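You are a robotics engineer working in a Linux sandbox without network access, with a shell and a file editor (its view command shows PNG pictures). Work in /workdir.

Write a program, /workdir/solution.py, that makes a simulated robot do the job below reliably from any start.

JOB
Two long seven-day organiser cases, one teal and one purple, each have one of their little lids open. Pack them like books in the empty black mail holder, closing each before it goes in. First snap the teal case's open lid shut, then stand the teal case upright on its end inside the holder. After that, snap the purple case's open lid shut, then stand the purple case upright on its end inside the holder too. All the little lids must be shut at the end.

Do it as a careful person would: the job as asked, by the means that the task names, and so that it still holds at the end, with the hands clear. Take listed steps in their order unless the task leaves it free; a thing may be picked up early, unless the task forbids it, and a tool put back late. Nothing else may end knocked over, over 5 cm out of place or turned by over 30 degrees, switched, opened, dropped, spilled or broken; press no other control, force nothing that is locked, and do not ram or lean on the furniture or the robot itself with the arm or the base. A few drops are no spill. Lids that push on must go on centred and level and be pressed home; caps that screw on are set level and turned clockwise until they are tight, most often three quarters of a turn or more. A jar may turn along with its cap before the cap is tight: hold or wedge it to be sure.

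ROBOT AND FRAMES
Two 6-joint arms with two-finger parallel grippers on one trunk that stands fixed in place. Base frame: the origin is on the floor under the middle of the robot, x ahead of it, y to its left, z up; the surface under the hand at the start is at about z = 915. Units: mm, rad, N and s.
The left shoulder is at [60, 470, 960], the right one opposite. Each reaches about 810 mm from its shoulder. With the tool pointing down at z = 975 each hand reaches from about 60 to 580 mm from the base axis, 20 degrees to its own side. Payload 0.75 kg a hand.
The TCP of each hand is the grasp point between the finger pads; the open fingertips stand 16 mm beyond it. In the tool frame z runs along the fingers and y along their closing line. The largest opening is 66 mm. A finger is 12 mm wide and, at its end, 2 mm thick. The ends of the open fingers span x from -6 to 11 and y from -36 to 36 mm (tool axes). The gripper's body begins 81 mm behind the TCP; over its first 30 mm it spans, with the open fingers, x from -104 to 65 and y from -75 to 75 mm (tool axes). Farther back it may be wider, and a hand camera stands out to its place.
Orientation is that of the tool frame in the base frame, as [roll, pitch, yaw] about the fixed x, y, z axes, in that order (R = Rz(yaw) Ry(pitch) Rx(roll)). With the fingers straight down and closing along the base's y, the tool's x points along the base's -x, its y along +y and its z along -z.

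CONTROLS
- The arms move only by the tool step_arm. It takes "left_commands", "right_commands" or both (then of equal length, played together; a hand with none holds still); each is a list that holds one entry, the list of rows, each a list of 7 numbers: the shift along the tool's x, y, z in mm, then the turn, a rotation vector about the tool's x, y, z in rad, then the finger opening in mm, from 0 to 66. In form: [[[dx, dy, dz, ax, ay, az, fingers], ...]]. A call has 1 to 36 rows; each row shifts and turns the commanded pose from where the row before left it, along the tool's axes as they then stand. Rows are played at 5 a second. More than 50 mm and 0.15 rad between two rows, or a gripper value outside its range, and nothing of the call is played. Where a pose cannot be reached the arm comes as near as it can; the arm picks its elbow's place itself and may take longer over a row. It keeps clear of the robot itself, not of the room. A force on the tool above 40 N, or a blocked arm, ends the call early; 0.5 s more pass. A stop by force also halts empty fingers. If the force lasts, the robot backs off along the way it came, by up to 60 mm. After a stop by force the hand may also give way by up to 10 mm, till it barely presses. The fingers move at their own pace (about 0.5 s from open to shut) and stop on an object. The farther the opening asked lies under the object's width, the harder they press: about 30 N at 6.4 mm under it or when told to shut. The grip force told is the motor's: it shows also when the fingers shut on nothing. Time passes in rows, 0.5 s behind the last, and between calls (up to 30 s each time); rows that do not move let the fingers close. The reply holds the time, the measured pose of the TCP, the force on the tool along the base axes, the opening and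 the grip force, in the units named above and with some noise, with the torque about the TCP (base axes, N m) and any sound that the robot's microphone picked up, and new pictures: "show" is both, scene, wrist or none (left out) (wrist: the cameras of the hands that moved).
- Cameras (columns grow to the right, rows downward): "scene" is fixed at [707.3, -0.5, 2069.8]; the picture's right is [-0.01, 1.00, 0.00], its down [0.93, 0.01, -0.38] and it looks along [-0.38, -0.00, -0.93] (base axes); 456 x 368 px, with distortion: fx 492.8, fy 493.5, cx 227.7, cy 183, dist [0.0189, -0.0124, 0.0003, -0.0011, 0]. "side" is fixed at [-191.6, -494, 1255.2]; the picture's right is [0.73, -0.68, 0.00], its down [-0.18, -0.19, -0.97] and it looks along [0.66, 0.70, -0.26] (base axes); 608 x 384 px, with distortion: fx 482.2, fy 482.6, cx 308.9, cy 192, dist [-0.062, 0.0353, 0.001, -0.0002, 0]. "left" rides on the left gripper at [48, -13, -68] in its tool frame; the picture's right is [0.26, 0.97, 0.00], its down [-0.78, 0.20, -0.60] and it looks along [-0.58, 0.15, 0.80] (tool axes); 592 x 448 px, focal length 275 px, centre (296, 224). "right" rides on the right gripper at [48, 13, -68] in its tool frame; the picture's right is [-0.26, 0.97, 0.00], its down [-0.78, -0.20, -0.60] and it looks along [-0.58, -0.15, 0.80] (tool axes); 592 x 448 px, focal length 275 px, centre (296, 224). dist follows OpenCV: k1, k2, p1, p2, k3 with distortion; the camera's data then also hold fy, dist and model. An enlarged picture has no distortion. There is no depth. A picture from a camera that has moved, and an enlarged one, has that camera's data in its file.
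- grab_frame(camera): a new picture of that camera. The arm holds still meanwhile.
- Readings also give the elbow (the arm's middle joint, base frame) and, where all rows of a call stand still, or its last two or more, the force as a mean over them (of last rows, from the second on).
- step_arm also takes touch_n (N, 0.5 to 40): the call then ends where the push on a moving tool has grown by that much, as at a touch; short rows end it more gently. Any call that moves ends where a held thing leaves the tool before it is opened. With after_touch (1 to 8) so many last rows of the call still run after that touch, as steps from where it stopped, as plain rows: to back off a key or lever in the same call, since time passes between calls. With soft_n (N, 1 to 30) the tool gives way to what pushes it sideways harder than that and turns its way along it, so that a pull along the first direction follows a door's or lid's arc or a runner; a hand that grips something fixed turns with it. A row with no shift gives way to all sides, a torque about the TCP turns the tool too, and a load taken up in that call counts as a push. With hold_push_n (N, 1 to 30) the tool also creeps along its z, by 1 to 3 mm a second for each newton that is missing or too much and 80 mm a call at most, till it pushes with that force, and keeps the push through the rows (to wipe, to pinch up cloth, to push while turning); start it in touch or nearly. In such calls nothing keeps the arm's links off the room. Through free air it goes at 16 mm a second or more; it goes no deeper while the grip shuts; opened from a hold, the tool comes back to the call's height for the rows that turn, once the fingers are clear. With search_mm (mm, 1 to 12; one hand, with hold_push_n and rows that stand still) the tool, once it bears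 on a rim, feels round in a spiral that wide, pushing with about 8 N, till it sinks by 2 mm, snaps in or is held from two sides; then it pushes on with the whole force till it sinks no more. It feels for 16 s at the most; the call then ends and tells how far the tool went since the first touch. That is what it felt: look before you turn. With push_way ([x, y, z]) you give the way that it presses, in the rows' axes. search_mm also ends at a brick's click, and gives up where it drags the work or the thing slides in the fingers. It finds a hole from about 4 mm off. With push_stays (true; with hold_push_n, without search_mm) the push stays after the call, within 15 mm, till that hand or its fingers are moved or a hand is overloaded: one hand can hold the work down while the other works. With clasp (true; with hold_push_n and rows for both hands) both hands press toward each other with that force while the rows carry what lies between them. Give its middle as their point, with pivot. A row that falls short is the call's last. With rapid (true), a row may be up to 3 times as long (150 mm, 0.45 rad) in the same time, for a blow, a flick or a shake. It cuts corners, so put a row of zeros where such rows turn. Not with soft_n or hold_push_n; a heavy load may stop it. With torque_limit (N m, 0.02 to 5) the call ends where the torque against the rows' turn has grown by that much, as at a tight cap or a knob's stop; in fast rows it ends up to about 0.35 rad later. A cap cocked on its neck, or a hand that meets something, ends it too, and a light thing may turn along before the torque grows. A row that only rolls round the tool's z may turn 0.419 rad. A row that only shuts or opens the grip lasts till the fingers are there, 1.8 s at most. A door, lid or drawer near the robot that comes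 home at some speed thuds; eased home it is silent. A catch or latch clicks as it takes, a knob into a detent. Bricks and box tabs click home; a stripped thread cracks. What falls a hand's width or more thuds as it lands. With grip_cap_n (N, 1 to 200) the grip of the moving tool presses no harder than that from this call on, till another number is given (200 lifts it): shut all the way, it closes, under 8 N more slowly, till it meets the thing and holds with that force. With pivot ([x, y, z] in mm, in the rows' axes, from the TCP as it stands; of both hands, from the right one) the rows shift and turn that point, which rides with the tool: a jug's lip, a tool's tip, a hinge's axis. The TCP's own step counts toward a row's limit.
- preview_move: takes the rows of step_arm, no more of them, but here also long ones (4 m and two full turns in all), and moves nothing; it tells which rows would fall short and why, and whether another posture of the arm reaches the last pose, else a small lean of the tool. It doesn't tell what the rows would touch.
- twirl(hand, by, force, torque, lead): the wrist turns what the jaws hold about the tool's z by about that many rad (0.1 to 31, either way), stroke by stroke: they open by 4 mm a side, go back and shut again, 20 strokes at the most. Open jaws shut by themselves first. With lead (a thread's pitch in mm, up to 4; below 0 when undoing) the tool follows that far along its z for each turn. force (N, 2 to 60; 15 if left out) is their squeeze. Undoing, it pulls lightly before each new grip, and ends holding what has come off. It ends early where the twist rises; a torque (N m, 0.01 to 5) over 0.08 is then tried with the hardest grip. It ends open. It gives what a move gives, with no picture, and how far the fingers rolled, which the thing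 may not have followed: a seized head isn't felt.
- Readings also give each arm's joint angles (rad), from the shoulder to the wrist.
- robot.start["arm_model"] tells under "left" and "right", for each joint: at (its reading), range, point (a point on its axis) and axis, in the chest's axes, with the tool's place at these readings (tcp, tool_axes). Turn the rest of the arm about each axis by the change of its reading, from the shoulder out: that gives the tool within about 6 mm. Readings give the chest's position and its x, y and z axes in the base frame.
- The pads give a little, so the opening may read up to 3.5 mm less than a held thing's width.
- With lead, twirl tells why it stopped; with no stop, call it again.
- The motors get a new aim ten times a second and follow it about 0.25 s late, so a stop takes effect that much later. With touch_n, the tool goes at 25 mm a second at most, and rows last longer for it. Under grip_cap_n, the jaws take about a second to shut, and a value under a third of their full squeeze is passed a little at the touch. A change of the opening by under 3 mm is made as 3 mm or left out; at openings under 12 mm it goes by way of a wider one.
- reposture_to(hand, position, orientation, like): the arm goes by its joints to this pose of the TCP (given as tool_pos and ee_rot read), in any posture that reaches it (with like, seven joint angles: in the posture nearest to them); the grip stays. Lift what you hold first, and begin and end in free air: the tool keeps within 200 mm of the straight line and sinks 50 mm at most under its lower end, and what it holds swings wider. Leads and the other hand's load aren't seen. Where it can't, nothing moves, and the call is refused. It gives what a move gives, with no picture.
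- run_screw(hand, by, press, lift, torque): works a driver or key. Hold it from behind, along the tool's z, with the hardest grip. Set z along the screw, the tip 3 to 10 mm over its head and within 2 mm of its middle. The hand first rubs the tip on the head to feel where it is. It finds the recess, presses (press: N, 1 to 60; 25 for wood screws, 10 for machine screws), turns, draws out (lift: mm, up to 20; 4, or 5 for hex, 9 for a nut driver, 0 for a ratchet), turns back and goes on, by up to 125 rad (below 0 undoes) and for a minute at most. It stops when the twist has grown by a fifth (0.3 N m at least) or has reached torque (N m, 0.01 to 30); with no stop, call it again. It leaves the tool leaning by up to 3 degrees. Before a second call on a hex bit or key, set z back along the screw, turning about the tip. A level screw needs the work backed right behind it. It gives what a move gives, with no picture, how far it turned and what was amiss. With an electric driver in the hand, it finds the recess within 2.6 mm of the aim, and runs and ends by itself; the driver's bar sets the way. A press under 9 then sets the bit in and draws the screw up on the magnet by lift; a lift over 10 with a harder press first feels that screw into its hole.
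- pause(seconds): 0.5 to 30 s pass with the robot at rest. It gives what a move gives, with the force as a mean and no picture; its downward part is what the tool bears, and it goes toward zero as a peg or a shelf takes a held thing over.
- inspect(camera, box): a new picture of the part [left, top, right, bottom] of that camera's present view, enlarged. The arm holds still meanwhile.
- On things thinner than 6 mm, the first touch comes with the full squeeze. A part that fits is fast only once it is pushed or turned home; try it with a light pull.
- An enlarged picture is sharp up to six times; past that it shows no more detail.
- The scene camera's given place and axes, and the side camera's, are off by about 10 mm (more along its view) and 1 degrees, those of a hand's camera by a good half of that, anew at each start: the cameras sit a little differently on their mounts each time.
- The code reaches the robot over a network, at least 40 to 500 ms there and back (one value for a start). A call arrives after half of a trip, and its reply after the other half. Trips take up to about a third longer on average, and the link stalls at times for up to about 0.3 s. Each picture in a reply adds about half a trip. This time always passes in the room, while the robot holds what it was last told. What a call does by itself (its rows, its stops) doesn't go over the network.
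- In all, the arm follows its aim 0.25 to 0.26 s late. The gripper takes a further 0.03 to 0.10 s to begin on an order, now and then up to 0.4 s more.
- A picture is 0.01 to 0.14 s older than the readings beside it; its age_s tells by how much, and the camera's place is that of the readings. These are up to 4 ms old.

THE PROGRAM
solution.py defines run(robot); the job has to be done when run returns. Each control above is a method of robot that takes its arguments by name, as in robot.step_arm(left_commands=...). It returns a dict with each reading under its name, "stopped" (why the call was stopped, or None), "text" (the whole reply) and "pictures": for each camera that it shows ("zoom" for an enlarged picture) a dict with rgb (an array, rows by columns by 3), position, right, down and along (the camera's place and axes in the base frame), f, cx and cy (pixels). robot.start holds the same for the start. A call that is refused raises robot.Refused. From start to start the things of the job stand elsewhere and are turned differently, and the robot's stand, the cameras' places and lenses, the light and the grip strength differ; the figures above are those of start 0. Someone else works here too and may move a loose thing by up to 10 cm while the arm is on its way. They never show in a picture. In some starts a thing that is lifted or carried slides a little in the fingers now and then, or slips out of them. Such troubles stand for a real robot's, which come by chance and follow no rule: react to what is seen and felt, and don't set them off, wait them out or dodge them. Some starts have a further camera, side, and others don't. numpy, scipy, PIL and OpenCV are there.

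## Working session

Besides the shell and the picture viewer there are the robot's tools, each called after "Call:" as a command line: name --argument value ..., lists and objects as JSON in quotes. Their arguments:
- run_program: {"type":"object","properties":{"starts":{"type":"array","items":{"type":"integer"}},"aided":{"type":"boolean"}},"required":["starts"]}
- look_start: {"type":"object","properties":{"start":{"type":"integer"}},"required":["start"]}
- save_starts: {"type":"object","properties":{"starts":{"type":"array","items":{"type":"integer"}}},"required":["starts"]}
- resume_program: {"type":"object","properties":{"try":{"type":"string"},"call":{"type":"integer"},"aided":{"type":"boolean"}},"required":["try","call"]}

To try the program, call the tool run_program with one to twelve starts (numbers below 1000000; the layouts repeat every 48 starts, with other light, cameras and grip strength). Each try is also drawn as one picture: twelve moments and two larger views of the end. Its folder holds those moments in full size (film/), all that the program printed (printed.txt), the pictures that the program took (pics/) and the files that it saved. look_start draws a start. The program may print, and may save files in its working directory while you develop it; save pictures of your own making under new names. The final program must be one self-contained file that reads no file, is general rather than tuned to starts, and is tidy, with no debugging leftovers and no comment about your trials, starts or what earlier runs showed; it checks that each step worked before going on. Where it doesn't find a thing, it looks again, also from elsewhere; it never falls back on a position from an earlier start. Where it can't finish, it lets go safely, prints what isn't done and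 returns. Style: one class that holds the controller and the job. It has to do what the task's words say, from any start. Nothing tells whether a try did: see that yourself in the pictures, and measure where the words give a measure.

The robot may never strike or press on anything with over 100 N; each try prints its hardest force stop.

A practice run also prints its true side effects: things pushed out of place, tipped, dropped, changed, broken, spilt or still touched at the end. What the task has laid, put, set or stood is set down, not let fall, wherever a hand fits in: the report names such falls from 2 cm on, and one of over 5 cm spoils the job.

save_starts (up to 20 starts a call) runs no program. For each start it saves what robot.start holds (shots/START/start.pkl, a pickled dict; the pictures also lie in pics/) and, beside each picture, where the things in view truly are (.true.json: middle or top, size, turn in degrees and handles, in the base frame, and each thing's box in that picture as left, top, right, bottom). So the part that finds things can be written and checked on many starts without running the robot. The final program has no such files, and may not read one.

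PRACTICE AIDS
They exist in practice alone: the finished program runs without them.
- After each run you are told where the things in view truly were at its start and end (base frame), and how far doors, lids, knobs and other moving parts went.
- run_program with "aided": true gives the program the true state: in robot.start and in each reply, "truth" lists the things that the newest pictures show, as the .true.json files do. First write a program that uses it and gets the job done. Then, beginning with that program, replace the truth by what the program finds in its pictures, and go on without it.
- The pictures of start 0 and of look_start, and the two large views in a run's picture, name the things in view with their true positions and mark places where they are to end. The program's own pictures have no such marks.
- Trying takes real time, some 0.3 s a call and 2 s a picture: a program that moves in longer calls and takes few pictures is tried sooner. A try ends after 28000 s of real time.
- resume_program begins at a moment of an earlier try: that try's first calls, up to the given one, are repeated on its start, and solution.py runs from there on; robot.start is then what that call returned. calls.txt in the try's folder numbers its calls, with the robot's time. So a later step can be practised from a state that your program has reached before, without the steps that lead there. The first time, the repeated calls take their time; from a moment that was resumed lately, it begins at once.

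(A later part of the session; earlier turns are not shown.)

Call:
run_program --starts '[42,46,530,533,537,547,551,554,558,561,567,573]' --aided false

```text
start 42: the simulator could not run this start; take another

start 46: the simulator could not run this start; take another

start 530: the program ran to its end; ended at 752 s after 438 calls; force stops 1, the hardest at 40 N; side effects: none; picture: runs/024_start530/film.png
truly, at the start (base frame, mm): wednesday lid middle [449.0, 206.0, 971.0], turned to 70.0 degrees (shut 0.0, open 110.0); pill organiser middle [440.0, 215.0, 928.0], turned -134.0 degrees; mail holder top [251.0, 279.0, 919.0], turned 45.0 degrees; spare friday lid middle [406.0, 63.0, 971.0], turned to 70.0 degrees (shut 0.0, open 110.0); pill organiser middle [445.0, 120.0, 928.0], turned -135.0 degrees; supper plan note middle [491.0, 576.0, 1100.0], turned -45.0 degrees; leaf magnet middle [488.0, 573.0, 1213.0], turned -45.0 degrees; mail holder middle [251.0, 279.0, 1040.0], turned 45.0 degrees; pizza magnet middle [628.0, 437.0, 1105.0], turned -45.0 degrees; sunday lid middle [504.0, 295.0, 943.0], turned to -0.0 degrees (shut 0.0, open 110.0); monday lid middle [481.0, 270.0, 943.0], turned to -0.0 degrees (shut 0.0, open 110.0); plumber magnet middle [631.0, 433.0, 1185.0], turned -45.0 degrees; tuesday lid middle [457.0, 245.0, 943.0], turned to -0.0 degrees (shut 0.0, open 110.0); lawn magnet middle [624.0, 440.0, 1025.0], turned -45.0 degrees; thursday lid middle [410.0, 196.0, 943.0], turned to -0.0 degrees (shut 0.0, open 110.0); friday lid middle [387.0, 171.0, 943.0], turned to -0.0 degrees (shut 0.0, open 110.0)
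truly, at the end (base frame, mm): wednesday lid middle [304.0, 303.0, 1038.0], turned to 0.0 degrees (shut 0.0, open 110.0); pill organiser middle [302.0, 320.0, 1038.0], turned 97.0 degrees; mail holder top [251.0, 279.0, 919.0], turned 45.0 degrees; spare friday lid middle [215.0, 234.0, 1106.0], turned to 0.0 degrees (shut 0.0, open 110.0); pill organiser middle [204.0, 247.0, 1038.0], turned 139.0 degrees; spare saturday lid middle [215.0, 234.0, 1140.0], turned to 0.0 degrees (shut 0.0, open 110.0); spare thursday lid middle [215.0, 234.0, 1072.0], turned to 0.0 degrees (shut 0.0, open 110.0); spare wednesday lid middle [215.0, 234.0, 1038.0], turned to 0.0 degrees (shut 0.0, open 110.0); spare tuesday lid middle [215.0, 234.0, 1004.0], turned to 0.0 degrees (shut 0.0, open 110.0); spare monday lid middle [215.0, 234.0, 970.0], turned to 0.0 degrees (shut 0.0, open 110.0); mail holder middle [251.0, 279.0, 1040.0], turned 45.0 degrees; spare sunday lid middle [215.0, 234.0, 936.0], turned to 0.0 degrees (shut 0.0, open 110.0); monday lid middle [304.0, 303.0, 1106.0], turned to 0.0 degrees (shut 0.0, open 110.0); sunday lid middle [304.0, 303.0, 1140.0], turned to 0.0 degrees (shut 0.0, open 110.0); tuesday lid middle [304.0, 303.0, 1072.0], turned to 0.0 degrees (shut 0.0, open 110.0); thursday lid middle [304.0, 303.0, 1004.0], turned to 0.0 degrees (shut 0.0, open 110.0)
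truly, parts that move: wednesday lid turns from 0 (shut) to 110 (open) degrees: 70 at the start, -0 to 70 on the way, 0 at the end; spare friday lid turns from 0 (shut) to 110 (open) degrees: 70 at the start, -0 to 70 on the way, 0 at the end; sunday lid turns from 0 (shut) to 110 (open) degrees: -0 at the start, -0 to 0.2 on the way, 0 at the end; monday lid turns from 0 (shut) to 110 (open) degrees: -0 at the start, -0 to -0 on the way, 0 at the end; tuesday lid turns from 0 (shut) to 110 (open) degrees: -0 at the start, -0 to -0 on the way, 0 at the end; thursday lid turns from 0 (shut) to 110 (open) degrees: -0 at the start, -0 to -0 on the way, 0 at the end; friday lid turns from 0 (shut) to 110 (open) degrees: -0 at the start, -0 to -0 on the way, 0 at the end; saturday lid turns from 0 (shut) to 110 (open) degrees: -0 at the start, -0 to -0 on the way, 0 at the end
setback: the purple case is not seen where it should be

start 533: the program ran to its end; ended at 681 s after 374 calls; force stops 1, the hardest at 40 N; side effects: none; picture: runs/024_start533/film.png
truly, at the start (base frame, mm): wednesday lid middle [432.0, 162.0, 971.0], turned to 70.0 degrees (shut 0.0, open 110.0); pill organiser middle [421.0, 168.0, 928.0], turned -118.0 degrees; mail holder top [286.0, 244.0, 919.0], turned 45.0 degrees; spare friday lid middle [487.0, 49.0, 971.0], turned to 70.0 degrees (shut 0.0, open 110.0); pill organiser middle [517.0, 111.0, 928.0], turned -126.0 degrees; mail holder middle [286.0, 244.0, 1040.0], turned 45.0 degrees; monday lid middle [446.0, 231.0, 943.0], turned to -0.0 degrees (shut 0.0, open 110.0); tuesday lid middle [430.0, 201.0, 943.0], turned to -0.0 degrees (shut 0.0, open 110.0); sunday lid middle [462.0, 261.0, 943.0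], turned to -0.0 degrees (shut 0.0, open 110.0); thursday lid middle [397.0, 142.0, 943.0], turned to -0.0 degrees (shut 0.0, open 110.0); friday lid middle [381.0, 112.0, 943.0], turned to -0.0 degrees (shut 0.0, open 110.0); saturday lid middle [365.0, 82.0, 943.0], turned to -0.0 degrees (shut 0.0, open 110.0); supper plan note middle [527.0, 541.0, 1100.0], turned -45.0 degrees; spare tuesday lid middle [530.0, 143.0, 943.0], turned to -0.0 degrees (shut 0.0, open 110.0); spare wednesday lid middle [510.0, 116.0, 943.0], turned to -0.0 degrees (shut 0.0, open 110.0); spare monday lid middle [550.0, 171.0, 943.0], turned to -0.0 degrees (shut 0.0, open 110.0)
truly, at the end (base frame, mm): wednesday lid middle [337.0, 270.0, 1038.0], turned to 0.0 degrees (shut 0.0, open 110.0); pill organiser middle [333.0, 287.0, 1038.0], turned -40.0 degrees; spare friday lid middle [251.0, 196.0, 1106.0], turned to 0.0 degrees (shut 0.0, open 110.0); pill organiser middle [239.0, 208.0, 1038.0], turned 139.0 degrees; spare saturday lid middle [251.0, 196.0, 1140.0], turned to 0.0 degrees (shut 0.0, open 110.0); spare thursday lid middle [251.0, 196.0, 1072.0], turned to 0.0 degrees (shut 0.0, open 110.0); spare wednesday lid middle [251.0, 196.0, 1038.0], turned to -0.0 degrees (shut 0.0, open 110.0); spare tuesday lid middle [251.0, 196.0, 1004.0], turned to 0.0 degrees (shut 0.0, open 110.0); mail holder middle [286.0, 244.0, 1040.0], turned 45.0 degrees; spare monday lid middle [251.0, 196.0, 970.0], turned to -0.0 degrees (shut 0.0, open 110.0); spare sunday lid middle [251.0, 196.0, 936.0], turned to 0.0 degrees (shut 0.0, open 110.0); monday lid middle [337.0, 270.0, 1106.0], turned to 0.0 degrees (shut 0.0, open 110.0); sunday lid middle [337.0, 270.0, 1140.0], turned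 to 0.0 degrees (shut 0.0, open 110.0); tuesday lid middle [337.0, 270.0, 1072.0], turned to 0.0 degrees (shut 0.0, open 110.0); thursday lid middle [337.0, 270.0, 1004.0], turned to 0.0 degrees (shut 0.0, open 110.0); friday lid middle [337.0, 270.0, 970.0], turned to 0.0 degrees (shut 0.0, open 110.0)
truly, parts that move: wednesday lid turns from 0 (shut) to 110 (open) degrees: 70 at the start, -0 to 70.3 on the way, 0 at the end; spare friday lid turns from 0 (shut) to 110 (open) degrees: 70 at the start, -0 to 70 on the way, 0 at the end; monday lid turns from 0 (shut) to 110 (open) degrees: -0 at the start, -0 to -0 on the way, 0 at the end; tuesday lid turns from 0 (shut) to 110 (open) degrees: -0 at the start, -0 to -0 on the way, 0 at the end; sunday lid turns from 0 (shut) to 110 (open) degrees: -0 at the start, -0 to 0.1 on the way, 0 at the end; thursday lid turns from 0 (shut) to 110 (open) degrees: -0 at the start, -0 to -0 on the way, 0 at the end; friday lid turns from 0 (shut) to 110 (open) degrees: -0 at the start, -0 to -0 on the way, 0 at the end; saturday lid turns from 0 (shut) to 110 (open) degrees: -0 at the start, -0 to -0 on the way, 0 at the end

start 537: the program ran to its end; ended at 430 s after 281 calls; force stops 0; side effects: none; picture: runs/024_start537/film.png
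truly, at the start (base frame, mm): wednesday lid middle [451.0, -74.0, 971.0], turned to 70.0 degrees (shut 0.0, open 110.0); pill organiser middle [455.0, -62.0, 928.0], turned 163.0 degrees; mail holder top [375.0, 70.0, 919.0], turned 0.0 degrees; spare friday lid middle [447.0, -160.0, 971.0], turned to 70.0 degrees (shut 0.0, open 110.0); pill organiser middle [378.0, -166.0, 928.0], turned -5.0 degrees; spare monday lid middle [310.0, -168.0, 943.0], turned to -0.0 degrees (shut 0.0, open 110.0); spare sunday lid middle [276.0, -165.0, 943.0], turned to -0.0 degrees (shut 0.0, open 110.0); spare tuesday lid middle [343.0, -171.0, 943.0], turned to -0.0 degrees (shut 0.0, open 110.0); spare wednesday lid middle [377.0, -174.0, 943.0], turned to -0.0 degrees (shut 0.0, open 110.0); spare thursday lid middle [411.0, -177.0, 943.0], turned to -0.0 degrees (shut 0.0, open 110.0); sun lotion tube middle [405.0, -315.0, 965.0], turned -155.0 degrees; saturday lid middle [360.0, -24.0, 943.0], turned to -0.0 degrees (shut 0.0, open 110.0); friday lid middle [393.0, -34.0, 943.0], turned to -0.0 degrees (shut 0.0, open 110.0); spare saturday lid middle [479.0, -184.0, 943.0], turned to -0.0 degrees (shut 0.0, open 110.0); hand cream tube middle [470.0, -295.0, 982.0], turned -165.0 degrees; thursday lid middle [425.0, -44.0, 943.0], turned to -0.0 degrees (shut 0.0, open 110.0)
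truly, at the end (base frame, mm): wednesday lid middle [438.0, 50.0, 1038.0], turned to 0.0 degrees (shut 0.0, open 110.0); pill organiser middle [430.0, 65.0, 1038.0], turned 86.0 degrees; mail holder top [375.0, 70.0, 919.0], turned 0.0 degrees; spare friday lid middle [335.0, 46.0, 970.0], turned to 0.0 degrees (shut 0.0, open 110.0); pill organiser middle [345.0, 60.0, 1038.0], turned -88.0 degrees
truly, parts that move: wednesday lid turns from 0 (shut) to 110 (open) degrees: 70 at the start, -0 to 70 on the way, 0 at the end; spare friday lid turns from 0 (shut) to 110 (open) degrees: 70 at the start, -0 to 70 on the way, 0 at the end; spare monday lid turns from 0 (shut) to 110 (open) degrees: -0 at the start, -0 to -0 on the way, 0 at the end; spare sunday lid turns from 0 (shut) to 110 (open) degrees: -0 at the start, -0 to -0 on the way, 0 at the end; spare tuesday lid turns from 0 (shut) to 110 (open) degrees: -0 at the start, -0 to -0 on the way, 0 at the end; spare wednesday lid turns from 0 (shut) to 110 (open) degrees: -0 at the start, -0 to -0 on the way, 0 at the end; spare thursday lid turns from 0 (shut) to 110 (open) degrees: -0 at the start, -0 to -0 on the way, 0 at the end; saturday lid turns from 0 (shut) to 110 (open) degrees: -0 at the start, -0 to -0 on the way, 0 at the end

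start 547: the program ran to its end; ended at 654 s after 357 calls; force stops 0; side effects: none; picture: runs/024_start547/film.png
truly, at the start (base frame, mm): wednesday lid middle [323.0, 209.0, 971.0], turned to 70.0 degrees (shut 0.0, open 110.0); pill organiser middle [332.0, 201.0, 928.0], turned 51.0 degrees; mail holder top [216.0, 244.0, 919.0], turned 45.0 degrees; spare friday lid middle [445.0, 126.0, 971.0], turned to 70.0 degrees (shut 0.0, open 110.0); pill organiser middle [390.0, 84.0, 928.0], turned 26.0 degrees; supper plan note middle [456.0, 541.0, 1100.0], turned -45.0 degrees; pizza magnet middle [592.0, 401.0, 1105.0], turned -45.0 degrees; lawn magnet middle [589.0, 405.0, 1025.0], turned -45.0 degrees; plumber magnet middle [596.0, 398.0, 1185.0], turned -45.0 degrees; saturday lid middle [403.0, 275.0, 943.0], turned to -0.0 degrees (shut 0.0, open 110.0); friday lid middle [382.0, 248.0, 943.0], turned to -0.0 degrees (shut 0.0, open 110.0); thursday lid middle [360.0, 222.0, 943.0], turned to -0.0 degrees (shut 0.0, open 110.0); mail holder middle [216.0, 244.0, 1040.0], turned 45.0 degrees; bath salts jar middle [622.0, 247.0, 1010.0], turned -115.0 degrees; tuesday lid middle [317.0, 169.0, 943.0], turned to -0.0 degrees (shut 0.0, open 110.0); monday lid middle [296.0, 143.0, 943.0], turned to -0.0 degrees (shut 0.0, open 110.0)
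truly, at the end (base frame, mm): wednesday lid middle [257.0, 281.0, 1038.0], turned to 0.0 degrees (shut 0.0, open 110.0); pill organiser middle [274.0, 276.0, 1038.0], turned 133.0 degrees; mail holder top [216.0, 244.0, 919.0], turned 45.0 degrees; spare friday lid middle [204.0, 201.0, 970.0], turned to 0.0 degrees (shut 0.0, open 110.0); pill organiser middle [205.0, 218.0, 1038.0], turned -44.0 degrees; spare monday lid middle [204.0, 201.0, 1106.0], turned to 0.0 degrees (shut 0.0, open 110.0); spare sunday lid middle [204.0, 201.0, 1140.0], turned to 0.0 degrees (shut 0.0, open 110.0); spare tuesday lid middle [204.0, 201.0, 1072.0], turned to 0.0 degrees (shut 0.0, open 110.0); mail holder middle [216.0, 244.0, 1040.0], turned 45.0 degrees; spare wednesday lid middle [204.0, 201.0, 1038.0], turned to 0.0 degrees (shut 0.0, open 110.0); friday lid middle [257.0, 281.0, 1106.0], turned to 0.0 degrees (shut 0.0, open 110.0); spare thursday lid middle [204.0, 201.0, 1004.0], turned to 0.0 degrees (shut 0.0, open 110.0); saturday lid middle [257.0, 281.0, 1140.0], turned to 0.0 degrees (shut 0.0, open 110.0); thursday lid middle [257.0, 281.0, 1072.0], turned to 0.0 degrees (shut 0.0, open 110.0); tuesday lid middle [257.0, 281.0, 1004.0], turned to 0.0 degrees (shut 0.0, open 110.0); spare saturday lid middle [204.0, 201.0, 936.0], turned to 0.0 degrees (shut 0.0, open 110.0)
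truly, parts that move: wednesday lid turns from 0 (shut) to 110 (open) degrees: 70 at the start, -0 to 70 on the way, 0 at the end; spare friday lid turns from 0 (shut) to 110 (open) degrees: 70 at the start, -0 to 70 on the way, 0 at the end; saturday lid turns from 0 (shut) to 110 (open) degrees: -0 at the start, -0 to -0 on the way, 0 at the end; friday lid turns from 0 (shut) to 110 (open) degrees: -0 at the start, -0 to -0 on the way, 0 at the end; thursday lid turns from 0 (shut) to 110 (open) degrees: -0 at the start, -0 to -0 on the way, 0 at the end; tuesday lid turns from 0 (shut) to 110 (open) degrees: -0 at the start, -0 to -0 on the way, 0 at the end; monday lid turns from 0 (shut) to 110 (open) degrees: -0 at the start, -0 to -0 on the way, 0 at the end; sunday lid turns from 0 (shut) to 110 (open) degrees: -0 at the start, -0 to -0 on the way, -0 at the end

start 551: the program ran to its end; ended at 566 s after 362 calls; force stops 0; side effects: none; picture: runs/024_start551/film.png
truly, at the start (base frame, mm): wednesday lid middle [395.0, 227.0, 971.0], turned to 70.0 degrees (shut 0.0, open 110.0); pill organiser middle [402.0, 216.0, 928.0], turned 33.0 degrees; mail holder top [286.0, 244.0, 919.0], turned 45.0 degrees; spare friday lid middle [399.0, 25.0, 971.0], turned to 70.0 degrees (shut 0.0, open 110.0); pill organiser middle [426.0, 88.0, 928.0], turned -124.0 degrees; mail holder middle [286.0, 244.0, 1040.0], turned 45.0 degrees; spare saturday lid middle [362.0, 9.0, 943.0], turned to -0.0 degrees (shut 0.0, open 110.0); spare thursday lid middle [401.0, 65.0, 943.0], turned to -0.0 degrees (shut 0.0, open 110.0); tuesday lid middle [378.0, 191.0, 943.0], turned to -0.0 degrees (shut 0.0, open 110.0); monday lid middle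 [349.0, 172.0, 943.0], turned to -0.0 degrees (shut 0.0, open 110.0); spare wednesday lid middle [420.0, 93.0, 943.0], turned to -0.0 degrees (shut 0.0, open 110.0); sunday lid middle [321.0, 154.0, 943.0], turned to -0.0 degrees (shut 0.0, open 110.0); thursday lid middle [435.0, 228.0, 943.0], turned to -0.0 degrees (shut 0.0, open 110.0); friday lid middle [463.0, 247.0, 943.0], turned to -0.0 degrees (shut 0.0, open 110.0); spare tuesday lid middle [439.0, 121.0, 943.0], turned to -0.0 degrees (shut 0.0, open 110.0); saturday lid middle [492.0, 265.0, 943.0], turned to -0.0 degrees (shut 0.0, open 110.0)
truly, at the end (base frame, mm): wednesday lid middle [341.0, 275.0, 1038.0], turned to 0.0 degrees (shut 0.0, open 110.0); pill organiser middle [325.0, 280.0, 1038.0], turned 139.0 degrees; spare friday lid middle [255.0, 193.0, 1106.0], turned to 0.0 degrees (shut 0.0, open 110.0); pill organiser middle [241.0, 204.0, 1038.0], turned 140.0 degrees; spare saturday lid middle [255.0, 193.0, 1140.0], turned to 0.0 degrees (shut 0.0, open 110.0); spare thursday lid middle [255.0, 193.0, 1072.0], turned to 0.0 degrees (shut 0.0, open 110.0); spare wednesday lid middle [255.0, 193.0, 1038.0], turned to 0.0 degrees (shut 0.0, open 110.0); spare tuesday lid middle [255.0, 193.0, 1004.0], turned to 0.0 degrees (shut 0.0, open 110.0); mail holder middle [286.0, 244.0, 1040.0], turned 45.0 degrees; spare monday lid middle [255.0, 193.0, 970.0], turned to 0.0 degrees (shut 0.0, open 110.0); spare sunday lid middle [255.0, 193.0, 936.0], turned to 0.0 degrees (shut 0.0, open 110.0); friday lid middle [341.0, 275.0, 1106.0], turned to 0.0 degrees (shut 0.0, open 110.0); saturday lid middle [341.0, 275.0, 1140.0], turned to 0.0 degrees (shut 0.0, open 110.0); thursday lid middle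 [341.0, 275.0, 1072.0], turned to 0.0 degrees (shut 0.0, open 110.0); tuesday lid middle [341.0, 275.0, 1004.0], turned to 0.0 degrees (shut 0.0, open 110.0); monday lid middle [341.0, 275.0, 970.0], turned to 0.0 degrees (shut 0.0, open 110.0)
truly, parts that move: wednesday lid turns from 0 (shut) to 110 (open) degrees: 70 at the start, -0 to 70 on the way, 0 at the end; spare friday lid turns from 0 (shut) to 110 (open) degrees: 70 at the start, -0 to 70 on the way, 0 at the end; spare saturday lid turns from 0 (shut) to 110 (open) degrees: -0 at the start, -0 to -0 on the way, 0 at the end; spare thursday lid turns from 0 (shut) to 110 (open) degrees: -0 at the start, -0 to -0 on the way, 0 at the end; tuesday lid turns from 0 (shut) to 110 (open) degrees: -0 at the start, -0 to -0 on the way, 0 at the end; monday lid turns from 0 (shut) to 110 (open) degrees: -0 at the start, -0 to -0 on the way, 0 at the end; spare wednesday lid turns from 0 (shut) to 110 (open) degrees: -0 at the start, -0 to -0 on the way, 0 at the end; sunday lid turns from 0 (shut) to 110 (open) degrees: -0 at the start, -0 to -0 on the way, 0 at the end
setback: the holder is not to be seen

start 554: the program ran to its end; ended at 861 s after 443 calls; force stops 0; side effects: none; picture: runs/024_start554/film.png
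truly, at the start (base frame, mm): wednesday lid middle [412.0, 224.0, 971.0], turned to 70.0 degrees (shut 0.0, open 110.0); pill organiser middle [403.0, 233.0, 928.0], turned -135.0 degrees; mail holder top [286.0, 315.0, 919.0], turned 45.0 degrees; spare friday lid middle [476.0, 191.0, 971.0], turned to 70.0 degrees (shut 0.0, open 110.0); pill organiser middle [452.0, 127.0, 928.0], turned 59.0 degrees; mail holder middle [286.0, 315.0, 1040.0], turned 45.0 degrees; monday lid middle [445.0, 287.0, 943.0], turned to -0.0 degrees (shut 0.0, open 110.0); sunday lid middle [469.0, 311.0, 943.0], turned to -0.0 degrees (shut 0.0, open 110.0); tuesday lid middle [421.0, 263.0, 943.0], turned to -0.0 degrees (shut 0.0, open 110.0); thursday lid middle [373.0, 215.0, 943.0], turned to -0.0 degrees (shut 0.0, open 110.0); friday lid middle [349.0, 191.0, 943.0], turned to -0.0 degrees (shut 0.0, open 110.0); supper plan note middle [527.0, 612.0, 1100.0], turned -45.0 degrees; saturday lid middle [325.0, 167.0, 943.0], turned to -0.0 degrees (shut 0.0, open 110.0); leaf magnet middle [523.0, 608.0, 1213.0], turned -45.0 degrees; spare saturday lid middle [512.0, 210.0, 943.0], turned to -0.0 degrees (shut 0.0, open 110.0); spare thursday lid middle [476.0, 151.0, 943.0], turned to -0.0 degrees (shut 0.0, open 110.0)
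truly, at the end (base frame, mm): wednesday lid middle [345.0, 346.0, 1038.0], turned to 0.0 degrees (shut 0.0, open 110.0); pill organiser middle [328.0, 351.0, 1038.0], turned 133.0 degrees; spare friday lid middle [271.0, 271.0, 970.0], turned to 0.0 degrees (shut 0.0, open 110.0); pill organiser middle [266.0, 288.0, 1038.0], turned -43.0 degrees; spare monday lid middle [271.0, 271.0, 1106.0], turned to 0.0 degrees (shut 0.0, open 110.0); spare sunday lid middle [271.0, 271.0, 1140.0], turned to 0.0 degrees (shut 0.0, open 110.0); spare tuesday lid middle [271.0, 271.0, 1072.0], turned to 0.0 degrees (shut 0.0, open 110.0); spare wednesday lid middle [271.0, 271.0, 1038.0], turned to 0.0 degrees (shut 0.0, open 110.0); spare thursday lid middle [271.0, 271.0, 1004.0], turned to 0.0 degrees (shut 0.0, open 110.0); mail holder middle [286.0, 315.0, 1040.0], turned 45.0 degrees; spare saturday lid middle [271.0, 271.0, 936.0], turned to 0.0 degrees (shut 0.0, open 110.0); friday lid middle [345.0, 346.0, 1106.0], turned to 0.0 degrees (shut 0.0, open 110.0); saturday lid middle [345.0, 346.0, 1140.0], turned to 0.0 degrees (shut 0.0, open 110.0); thursday lid middle [345.0, 346.0, 1072.0], turned to 0.0 degrees (shut 0.0, open 110.0); tuesday lid middle [345.0, 346.0, 1004.0], turned to 0.0 degrees (shut 0.0, open 110.0); monday lid middle [345.0, 346.0, 970.0], turned to 0.0 degrees (shut 0.0, open 110.0)
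truly, parts that move: wednesday lid turns from 0 (shut) to 110 (open) degrees: 70 at the start, -0 to 70 on the way, 0 at the end; spare friday lid turns from 0 (shut) to 110 (open) degrees: 70 at the start, -0 to 70 on the way, 0 at the end; monday lid turns from 0 (shut) to 110 (open) degrees: -0 at the start, -0 to -0 on the way, 0 at the end; sunday lid turns from 0 (shut) to 110 (open) degrees: -0 at the start, -0 to -0 on the way, 0 at the end; tuesday lid turns from 0 (shut) to 110 (open) degrees: -0 at the start, -0 to -0 on the way, 0 at the end; thursday lid turns from 0 (shut) to 110 (open) degrees: -0 at the start, -0 to -0 on the way, 0 at the end; friday lid turns from 0 (shut) to 110 (open) degrees: -0 at the start, -0 to -0 on the way, 0 at the end; saturday lid turns from 0 (shut) to 110 (open) degrees: -0 at the start, -0 to -0 on the way, 0 at the end

start 558: the program ran to its end; ended at 401 s after 232 calls; force stops 0; side effects: none; picture: runs/024_start558/film.png
truly, at the start (base frame, mm): wednesday lid middle [367.0, -41.0, 971.0], turned to 70.0 degrees (shut 0.0, open 110.0); pill organiser middle [366.0, -28.0, 928.0], turned -174.0 degrees; mail holder top [375.0, 120.0, 919.0], turned 0.0 degrees; spare friday lid middle [332.0, -143.0, 971.0], turned to 70.0 degrees (shut 0.0, open 110.0); pill organiser middle [400.0, -130.0, 928.0], turned 180.0 degrees; mail holder middle [375.0, 120.0, 1040.0], turned 0.0 degrees; friday lid middle [298.0, -27.0, 943.0], turned to -0.0 degrees (shut 0.0, open 110.0); saturday lid middle [264.0, -30.0, 943.0], turned to -0.0 degrees (shut 0.0, open 110.0); thursday lid middle [331.0, -23.0, 943.0], turned to -0.0 degrees (shut 0.0, open 110.0); tuesday lid middle [399.0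, -17.0, 943.0], turned to -0.0 degrees (shut 0.0, open 110.0); spare saturday lid middle [298.0, -122.0, 943.0], turned to -0.0 degrees (shut 0.0, open 110.0); spare thursday lid middle [366.0, -122.0, 943.0], turned to -0.0 degrees (shut 0.0, open 110.0); monday lid middle [433.0, -13.0, 943.0], turned to -0.0 degrees (shut 0.0, open 110.0); sun lotion tube middle [405.0, -265.0, 965.0], turned -155.0 degrees; spare wednesday lid middle [400.0, -122.0, 943.0], turned to -0.0 degrees (shut 0.0, open 110.0); spare tuesday lid middle [434.0, -122.0, 943.0], turned to -0.0 degrees (shut 0.0, open 110.0)
truly, at the end (base frame, mm): wednesday lid middle [437.0, 103.0, 1038.0], turned to 0.0 degrees (shut 0.0, open 110.0); pill organiser middle [432.0, 119.0, 1038.0], turned 89.0 degrees; mail holder top [375.0, 120.0, 919.0], turned 0.0 degrees; spare friday lid middle [344.0, 98.0, 1106.0], turned to 0.0 degrees (shut 0.0, open 110.0); pill organiser middle [335.0, 114.0, 1038.0], turned 88.0 degrees; spare saturday lid middle [344.0, 98.0, 1140.0], turned to 0.0 degrees (shut 0.0, open 110.0); spare thursday lid middle [344.0, 98.0, 1072.0], turned to 0.0 degrees (shut 0.0, open 110.0); spare wednesday lid middle [344.0, 98.0, 1038.0], turned to 0.0 degrees (shut 0.0, open 110.0)
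truly, parts that move: wednesday lid turns from 0 (shut) to 110 (open) degrees: 70 at the start, -0 to 70 on the way, 0 at the end; spare friday lid turns from 0 (shut) to 110 (open) degrees: 70 at the start, -0 to 70 on the way, 0 at the end; friday lid turns from 0 (shut) to 110 (open) degrees: -0 at the start, -0 to -0 on the way, 0 at the end; saturday lid turns from 0 (shut) to 110 (open) degrees: -0 at the start, -0 to -0 on the way, 0 at the end; thursday lid turns from 0 (shut) to 110 (open) degrees: -0 at the start, -0 to -0 on the way, 0 at the end; tuesday lid turns from 0 (shut) to 110 (open) degrees: -0 at the start, -0 to -0 on the way, 0 at the end; spare saturday lid turns from 0 (shut) to 110 (open) degrees: -0 at the start, -0 to -0 on the way, 0 at the end; spare thursday lid turns from 0 (shut) to 110 (open) degrees: -0 at the start, -0 to -0 on the way, 0 at the end

start 561: the simulator could not run this start; take another

start 567: the program ran to its end; ended at 431 s after 246 calls; force stops 0; side effects: none; picture: runs/024_start567/film.png
truly, at the start (base frame, mm): wednesday lid middle [509.0, 48.0, 971.0], turned to 70.0 degrees (shut 0.0, open 110.0); pill organiser middle [497.0, 53.0, 928.0], turned -112.0 degrees; mail holder top [322.0, 67.0, 919.0], turned 45.0 degrees; spare friday lid middle [477.0, -149.0, 971.0], turned to 70.0 degrees (shut 0.0, open 110.0); pill organiser middle [516.0, -92.0, 928.0], turned -135.0 degrees; mail holder middle [322.0, 67.0, 1040.0], turned 45.0 degrees; spare saturday lid middle [438.0, -158.0, 943.0], turned to -0.0 degrees (shut 0.0, open 110.0); tuesday lid middle [502.0, 88.0, 943.0], turned to -0.0 degrees (shut 0.0, open 110.0); thursday lid middle [477.0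, 25.0, 943.0], turned to -0.0 degrees (shut 0.0, open 110.0); monday lid middle [515.0, 119.0, 943.0], turned to -0.0 degrees (shut 0.0, open 110.0); spare thursday lid middle [486.0, -110.0, 943.0], turned to -0.0 degrees (shut 0.0, open 110.0); friday lid middle [464.0, -7.0, 943.0], turned to -0.0 degrees (shut 0.0, open 110.0); sunday lid middle [528.0, 150.0, 943.0], turned to -0.0 degrees (shut 0.0, open 110.0); saturday lid middle [451.0, -38.0, 943.0], turned to -0.0 degrees (shut 0.0, open 110.0); spare wednesday lid middle [510.0, -86.0, 943.0], turned to -0.0 degrees (shut 0.0, open 110.0); spare tuesday lid middle [534.0, -62.0, 943.0], turned to -0.0 degrees (shut 0.0, open 110.0)
truly, at the end (base frame, mm): wednesday lid middle [351.0, 76.0, 1038.0], turned to 0.0 degrees (shut 0.0, open 110.0); pill organiser middle [337.0, 87.0, 1038.0], turned 146.0 degrees; mail holder top [322.0, 67.0, 919.0], turned 45.0 degrees; spare friday lid middle [292.0, 13.0, 1106.0], turned to 0.0 degrees (shut 0.0, open 110.0); pill organiser middle [277.0, 21.0, 1038.0], turned 145.0 degrees; spare saturday lid middle [292.0, 13.0, 1140.0], turned to 0.0 degrees (shut 0.0, open 110.0); spare thursday lid middle [292.0, 13.0, 1072.0], turned to 0.0 degrees (shut 0.0, open 110.0); spare wednesday lid middle [292.0, 13.0, 1038.0], turned to 0.0 degrees (shut 0.0, open 110.0); spare tuesday lid middle [292.0, 13.0, 1004.0], turned to 0.0 degrees (shut 0.0, open 110.0); mail holder middle [322.0, 67.0, 1040.0], turned 45.0 degrees; spare monday lid middle [292.0, 13.0, 970.0], turned to 0.0 degrees (shut 0.0, open 110.0); saturday lid middle [351.0, 76.0, 1140.0], turned to 0.0 degrees (shut 0.0, open 110.0); friday lid middle [351.0, 76.0, 1106.0], turned to 0.0 degrees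 (shut 0.0, open 110.0); thursday lid middle [351.0, 76.0, 1072.0], turned to 0.0 degrees (shut 0.0, open 110.0); spare sunday lid middle [292.0, 13.0, 936.0], turned to 0.0 degrees (shut 0.0, open 110.0); tuesday lid middle [351.0, 76.0, 1004.0], turned to 0.0 degrees (shut 0.0, open 110.0)
truly, parts that move: wednesday lid turns from 0 (shut) to 110 (open) degrees: 70 at the start, -0 to 70 on the way, 0 at the end; spare friday lid turns from 0 (shut) to 110 (open) degrees: 70 at the start, -0 to 70 on the way, 0 at the end; spare saturday lid turns from 0 (shut) to 110 (open) degrees: -0 at the start, -0 to -0 on the way, 0 at the end; tuesday lid turns from 0 (shut) to 110 (open) degrees: -0 at the start, -0 to -0 on the way, 0 at the end; thursday lid turns from 0 (shut) to 110 (open) degrees: -0 at the start, -0 to -0 on the way, 0 at the end; monday lid turns from 0 (shut) to 110 (open) degrees: -0 at the start, -0 to -0 on the way, 0 at the end; spare thursday lid turns from 0 (shut) to 110 (open) degrees: -0 at the start, -0 to -0 on the way, 0 at the end; friday lid turns from 0 (shut) to 110 (open) degrees: -0 at the start, -0 to -0 on the way, 0 at the end

start 573: the program ran to its end; ended at 715 s after 300 calls; force stops 0; side effects: mail holder tipped; mail holder was pushed out of place; mail holder is still touched; picture: runs/024_start573/film.png
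truly, at the start (base frame, mm): wednesday lid middle [356.0, 133.0, 971.0], turned to 70.0 degrees (shut 0.0, open 110.0); pill organiser middle [347.0, 142.0, 928.0], turned -136.0 degrees; mail holder top [216.0, 244.0, 919.0], turned 45.0 degrees; spare friday lid middle [371.0, 28.0, 971.0], turned to 70.0 degrees (shut 0.0, open 110.0); pill organiser middle [410.0, 85.0, 928.0], turned -135.0 degrees; mail holder middle [216.0, 244.0, 1040.0], turned 45.0 degrees; spare saturday lid middle [332.0, 19.0, 943.0], turned to -0.0 degrees (shut 0.0, open 110.0); monday lid middle [391.0, 195.0, 943.0], turned to -0.0 degrees (shut 0.0, open 110.0); tuesday lid middle [366.0, 172.0, 943.0], turned to -0.0 degrees (shut 0.0, open 110.0); sunday lid middle [415.0, 219.0, 943.0], turned to -0.0 degrees (shut 0.0, open 110.0); saturday lid middle [268.0, 78.0, 943.0], turned to -0.0 degrees (shut 0.0, open 110.0); thursday lid middle [317.0, 125.0, 943.0], turned to -0.0 degrees (shut 0.0, open 110.0); friday lid middle [292.0, 101.0, 943.0], turned to -0.0 degrees (shut 0.0, open 110.0); spare thursday lid middle [380.0, 67.0, 943.0], turned to -0.0 degrees (shut 0.0, open 110.0); spare wednesday lid middle [404.0, 91.0, 943.0], turned to -0.0 degrees (shut 0.0, open 110.0); spare monday lid middle [452.0, 139.0, 943.0], turned to -0.0 degrees (shut 0.0, open 110.0)
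truly, at the end (base frame, mm): wednesday lid middle [294.0, 104.0, 943.0], turned to -0.0 degrees (shut 0.0, open 110.0); pill organiser middle [300.0, 98.0, 928.0], turned -134.0 degrees; mail holder top [63.0, 243.0, 873.0], turned 75.0 degrees; spare friday lid middle [371.0, 28.0, 971.0], turned to 70.0 degrees (shut 0.0, open 110.0); pill organiser middle [410.0, 85.0, 928.0], turned -135.0 degrees; mail holder middle [-53.0, 275.0, 873.0], turned 75.0 degrees; saturday lid middle [223.0, 30.0, 943.0], turned to -0.0 degrees (shut 0.0, open 110.0); friday lid middle [247.0, 55.0, 943.0], turned to -0.0 degrees (shut 0.0, open 110.0)
truly, parts that move: wednesday lid turns from 0 (shut) to 110 (open) degrees: 70 at the start, -0 to 70 on the way, -0 at the end; spare friday lid turns from 0 (shut) to 110 (open) degrees: 70 at the start, 70 to 70 on the way, 70 at the end; spare saturday lid turns from 0 (shut) to 110 (open) degrees: -0 at the start, -0 to -0 on the way, -0 at the end; monday lid turns from 0 (shut) to 110 (open) degrees: -0 at the start, -0 to -0 on the way, -0 at the end; tuesday lid turns from 0 (shut) to 110 (open) degrees: -0 at the start, -0 to -0 on the way, -0 at the end; sunday lid turns from 0 (shut) to 110 (open) degrees: -0 at the start, -0 to -0 on the way, -0 at the end; saturday lid turns from 0 (shut) to 110 (open) degrees: -0 at the start, -0 to -0 on the way, -0 at the end; thursday lid turns from 0 (shut) to 110 (open) degrees: -0 at the start, -0 to -0 on the way, -0 at the end
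setback: the right arm fell short
setback: the right arm fell short
setback: the holder has been moved
setback: the holder has been moved
setback: the holder has been moved
setback: the holder has been moved
setback: the holder has been moved
setback: the holder has been moved
not done: the teal case doesn't stand in the holder
not done: a lid of the purple case is open
not done: the purple case doesn't stand in the holder
```

View /workdir/runs/024_start573/film.png

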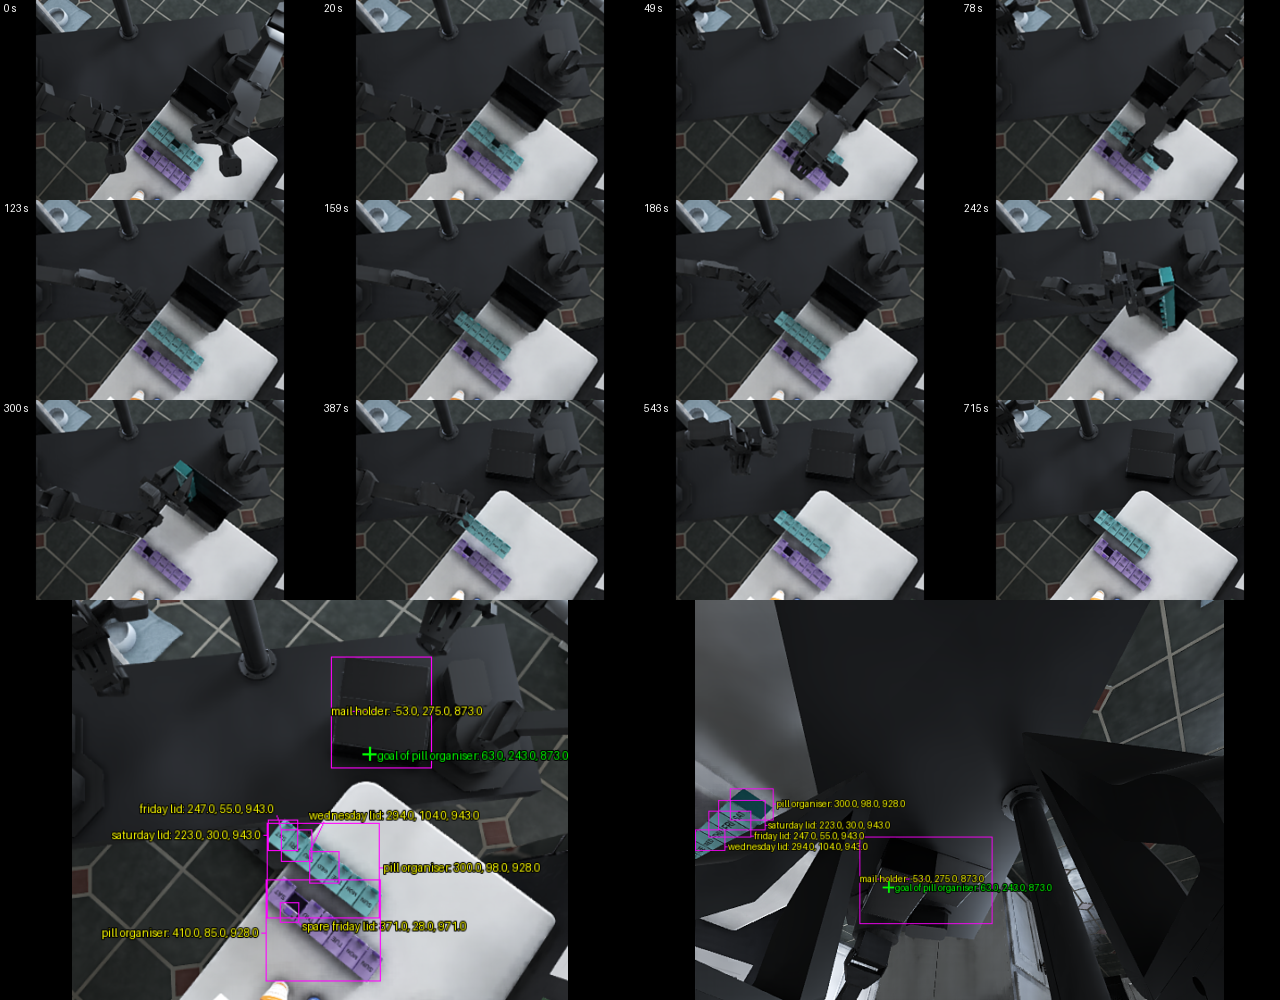

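```bash
cd /workdir && ls runs/024_start573 runs/024_start573/film | head -40; ls runs/024_start573/pics | wc -l; cat dev/calls.py; cat dev/replay.py; head -c 1500 runs/024_start573/calls.txt
```

```text
runs/024_start573:
calls.txt
film
film.png
pics
printed.txt
solution.py

runs/024_start573/film:
00_0s.png
01_20s.png
02_49s.png
03_78s.png
04_123s.png
05_159s.png
06_186s.png
07_242s.png
08_300s.png
09_387s.png
10_543s.png
11_715s.png
272
import pickle,sys,numpy as np
s,log=pickle.load(open(f'/workdir/runs/{sys.argv[1]}/log.pkl','rb'))
np.set_printoptions(suppress=True,linewidth=200,precision=1)
for i in range(int(sys.argv[2])-1,min(int(sys.argv[3]),len(log))):
    m,kw,r=log[i]
    if m=='step_arm':
        side='left' if 'left_commands' in kw else 'right'; rows=np.array(kw[side+'_commands'][0]); t=rows.sum(0)
        print(i+1,side[0],len(rows),'sum',t[:3],np.degrees(t[3:6]),'->',r[side+'_tool_pos'],r[side+'_joint angles'],'F',r[side+'_ft_force'],'w',r[side+'_width'],{k:v for k,v in kw.items() if 'comm' not in k and k!='push_way'} or '',r['stopped'] or '',r.get('heard',''))
    else: print(i+1,m,kw.get('camera'))
# replay.py RUN [stop_call] [draw_from]: feeds a logged run to the current sources; resyncs on pictures
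import sys,os,pickle
os.environ['REPLAY']='1'
exec(''.join(open(f'/workdir/src/{f}.py').read() for f in('geometry','vision','planning','job'))+open('/workdir/dev/trace.py').read())
sys.path.insert(0,'/workdir/dev'); from mont import mont
class End(BaseException): pass
class Fake:
    class Refused(Exception): pass
    def __init__(s,run,stop):
        s.start,s.log=pickle.load(open(f'/workdir/runs/{run}/log.pkl','rb')); s.i=0; s.stop=min(stop,len(s.log)); s.last=dict(s.start); s.start=s.last; s.idle=0; s.used=set()
    def step_arm(s,**kw):
        while s.i in s.used: s.i+=1
        if s.i>=s.stop: raise End
        key=lambda kw: [(k,v[0][-1][6]) if 'comm' in k else k for k,v in kw.items()]
        j=s.i
        while j<s.stop and s.log[j][0]=='step_arm':
            if key(s.log[j][1])==key(kw): s.last=dict(s.log[j][2]); s.i=j+1; s.idle=0; return s.last
            j+=1
        s.idle+=1
        if s.idle>40: raise End
        return s.last
    def pic(s,name,camera):
        while s.i<s.stop:
            j=s.i
            while j<len(s.log) and s.log[j][0]!='step_arm':
                if j not in s.used and s.log[j][0]==name and s.log[j][1]['camera']==camera: s.used.add(j); REC[0].n=j; return s.log[j][2]
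                j+=1
            if j>=s.stop: break
            s.i=j+1; s.last.clear(); s.last.update(s.log[j][2]); P[0].update(s.last)
        raise End
    def grab_frame(s,camera): return s.pic('grab_frame',camera)
    def inspect(s,camera,box): return s.pic('inspect',camera)
def draw_sights(belief,S):
    ims=[]
    for view in {id(s.view):s.view for s in S}.values():
        im=(255*(np.clip(view.im,0,255)/255)**0.7).astype(np.uint8)[...,::-1].copy()
        for s in S:
            if s.view is not view: continue
            M=relation(belief,s)[0]; f=match(s,M,4)
            if f is None: continue
            for u,r,w in zip(project(view,apply(M,f.P)),misses(view,M,f),f.weight):
                cv2.circle(im,tuple(np.round(u).astype(int).tolist()),1,(0,255,0) if w>0 and abs(r)<1.6 else (0,0,255),-1)
        ims.append(im)
    return ims
Packer.move=lambda s,arm,T,*a,**k: [s.play(arm,T[None],40) for _ in range(2)]
REC=[None]; P=[None]; PICS={}
def replay(run,stop=10**6,draw_from=10**6,quiet=False):
    global DRAW,out
    r=Rec(Fake(run,stop)); REC[0]=r; p=P[0]=Packer(r)
    def d(self,res):
        if r.n>=draw_from: PICS[r.n]=draw_sights(self.belief,[s for S in res.values() for s in S])
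    DRAW=d
    if not quiet: out=lambda *a: _print(*a,flush=True)
    try: p.run()
    except (End,RuntimeError): pass
    return p
if __name__=='__main__':
    a=sys.argv; p=replay(a[1],*map(int,a[2:]))
    if PICS: mont([im for k in PICS for im in PICS[k]][-9:],3,'/tmp/replay.png',0.8)
1 0.2 s grab_frame
2 0.6 s grab_frame
3 7.7 s inspect
4 8.1 s inspect
5 13.7 s step_arm
6 15.7 s step_arm
7 17.6 s step_arm
8 19.6 s step_arm
9 22.4 s step_arm
10 24.7 s step_arm
11 27.0 s step_arm
12 27.3 s inspect
13 27.6 s inspect
14 38.3 s step_arm
15 40.2 s step_arm
16 42.2 s step_arm
17 44.1 s step_arm
18 46.3 s step_arm
19 47.6 s step_arm
20 48.9 s step_arm
21 49.1 s grab_frame
22 50.6 s step_arm
23 50.8 s grab_frame
24 51.2 s inspect
25 51.5 s inspect
26 57.9 s step_arm
27 59.4 s step_arm
28 61.5 s step_arm
29 61.8 s grab_frame
30 66.1 s step_arm
31 67.2 s step_arm
32 68.4 s step_arm
33 72.1 s step_arm
34 73.6 s step_arm
35 73.8 s grab_frame
36 77.7 s step_arm
37 80.0 s step_arm
38 82.0 s step_arm
39 83.1 s step_arm
40 85.4 s step_arm
41 87.0 s step_arm
42 87.2 s grab_frame
43 87.5 s inspect
44 87.9 s inspect
45 109.2 s step_arm
46 112.0 s step_arm
47 114.2 s step_arm
48 116.2 s step_arm
49 119.2 s step_arm
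50 121.9 s step_arm
51 123.4 s step_arm
52 124.8 s step_arm
53 125.0 s grab_frame
54 126.4 s step_arm
55 126.6 s grab_frame
56 127.0 s inspect
57 127.3 s inspect
58 133.0 s step_arm
59 134.1 s step_arm
60 134.3 s grab_frame
61 137.5 s step_arm
62 139.7 s step_arm
63 140.8 s step_arm
64 142.6 s step_arm
65 145.4 s step_arm
66 146.7 s step_arm
67 146.9 s grab_frame
68 147.3 s inspect
69 147.6 s inspect
70 151.1 s step_arm
71 151.3 s grab_frame
72 152.9 s step_arm
73 153.2 s grab_frame
74 154.7 s step_arm
75 154.9 s grab_frame
76 155.2 s inspect
77 155.6 s inspect
78 
```

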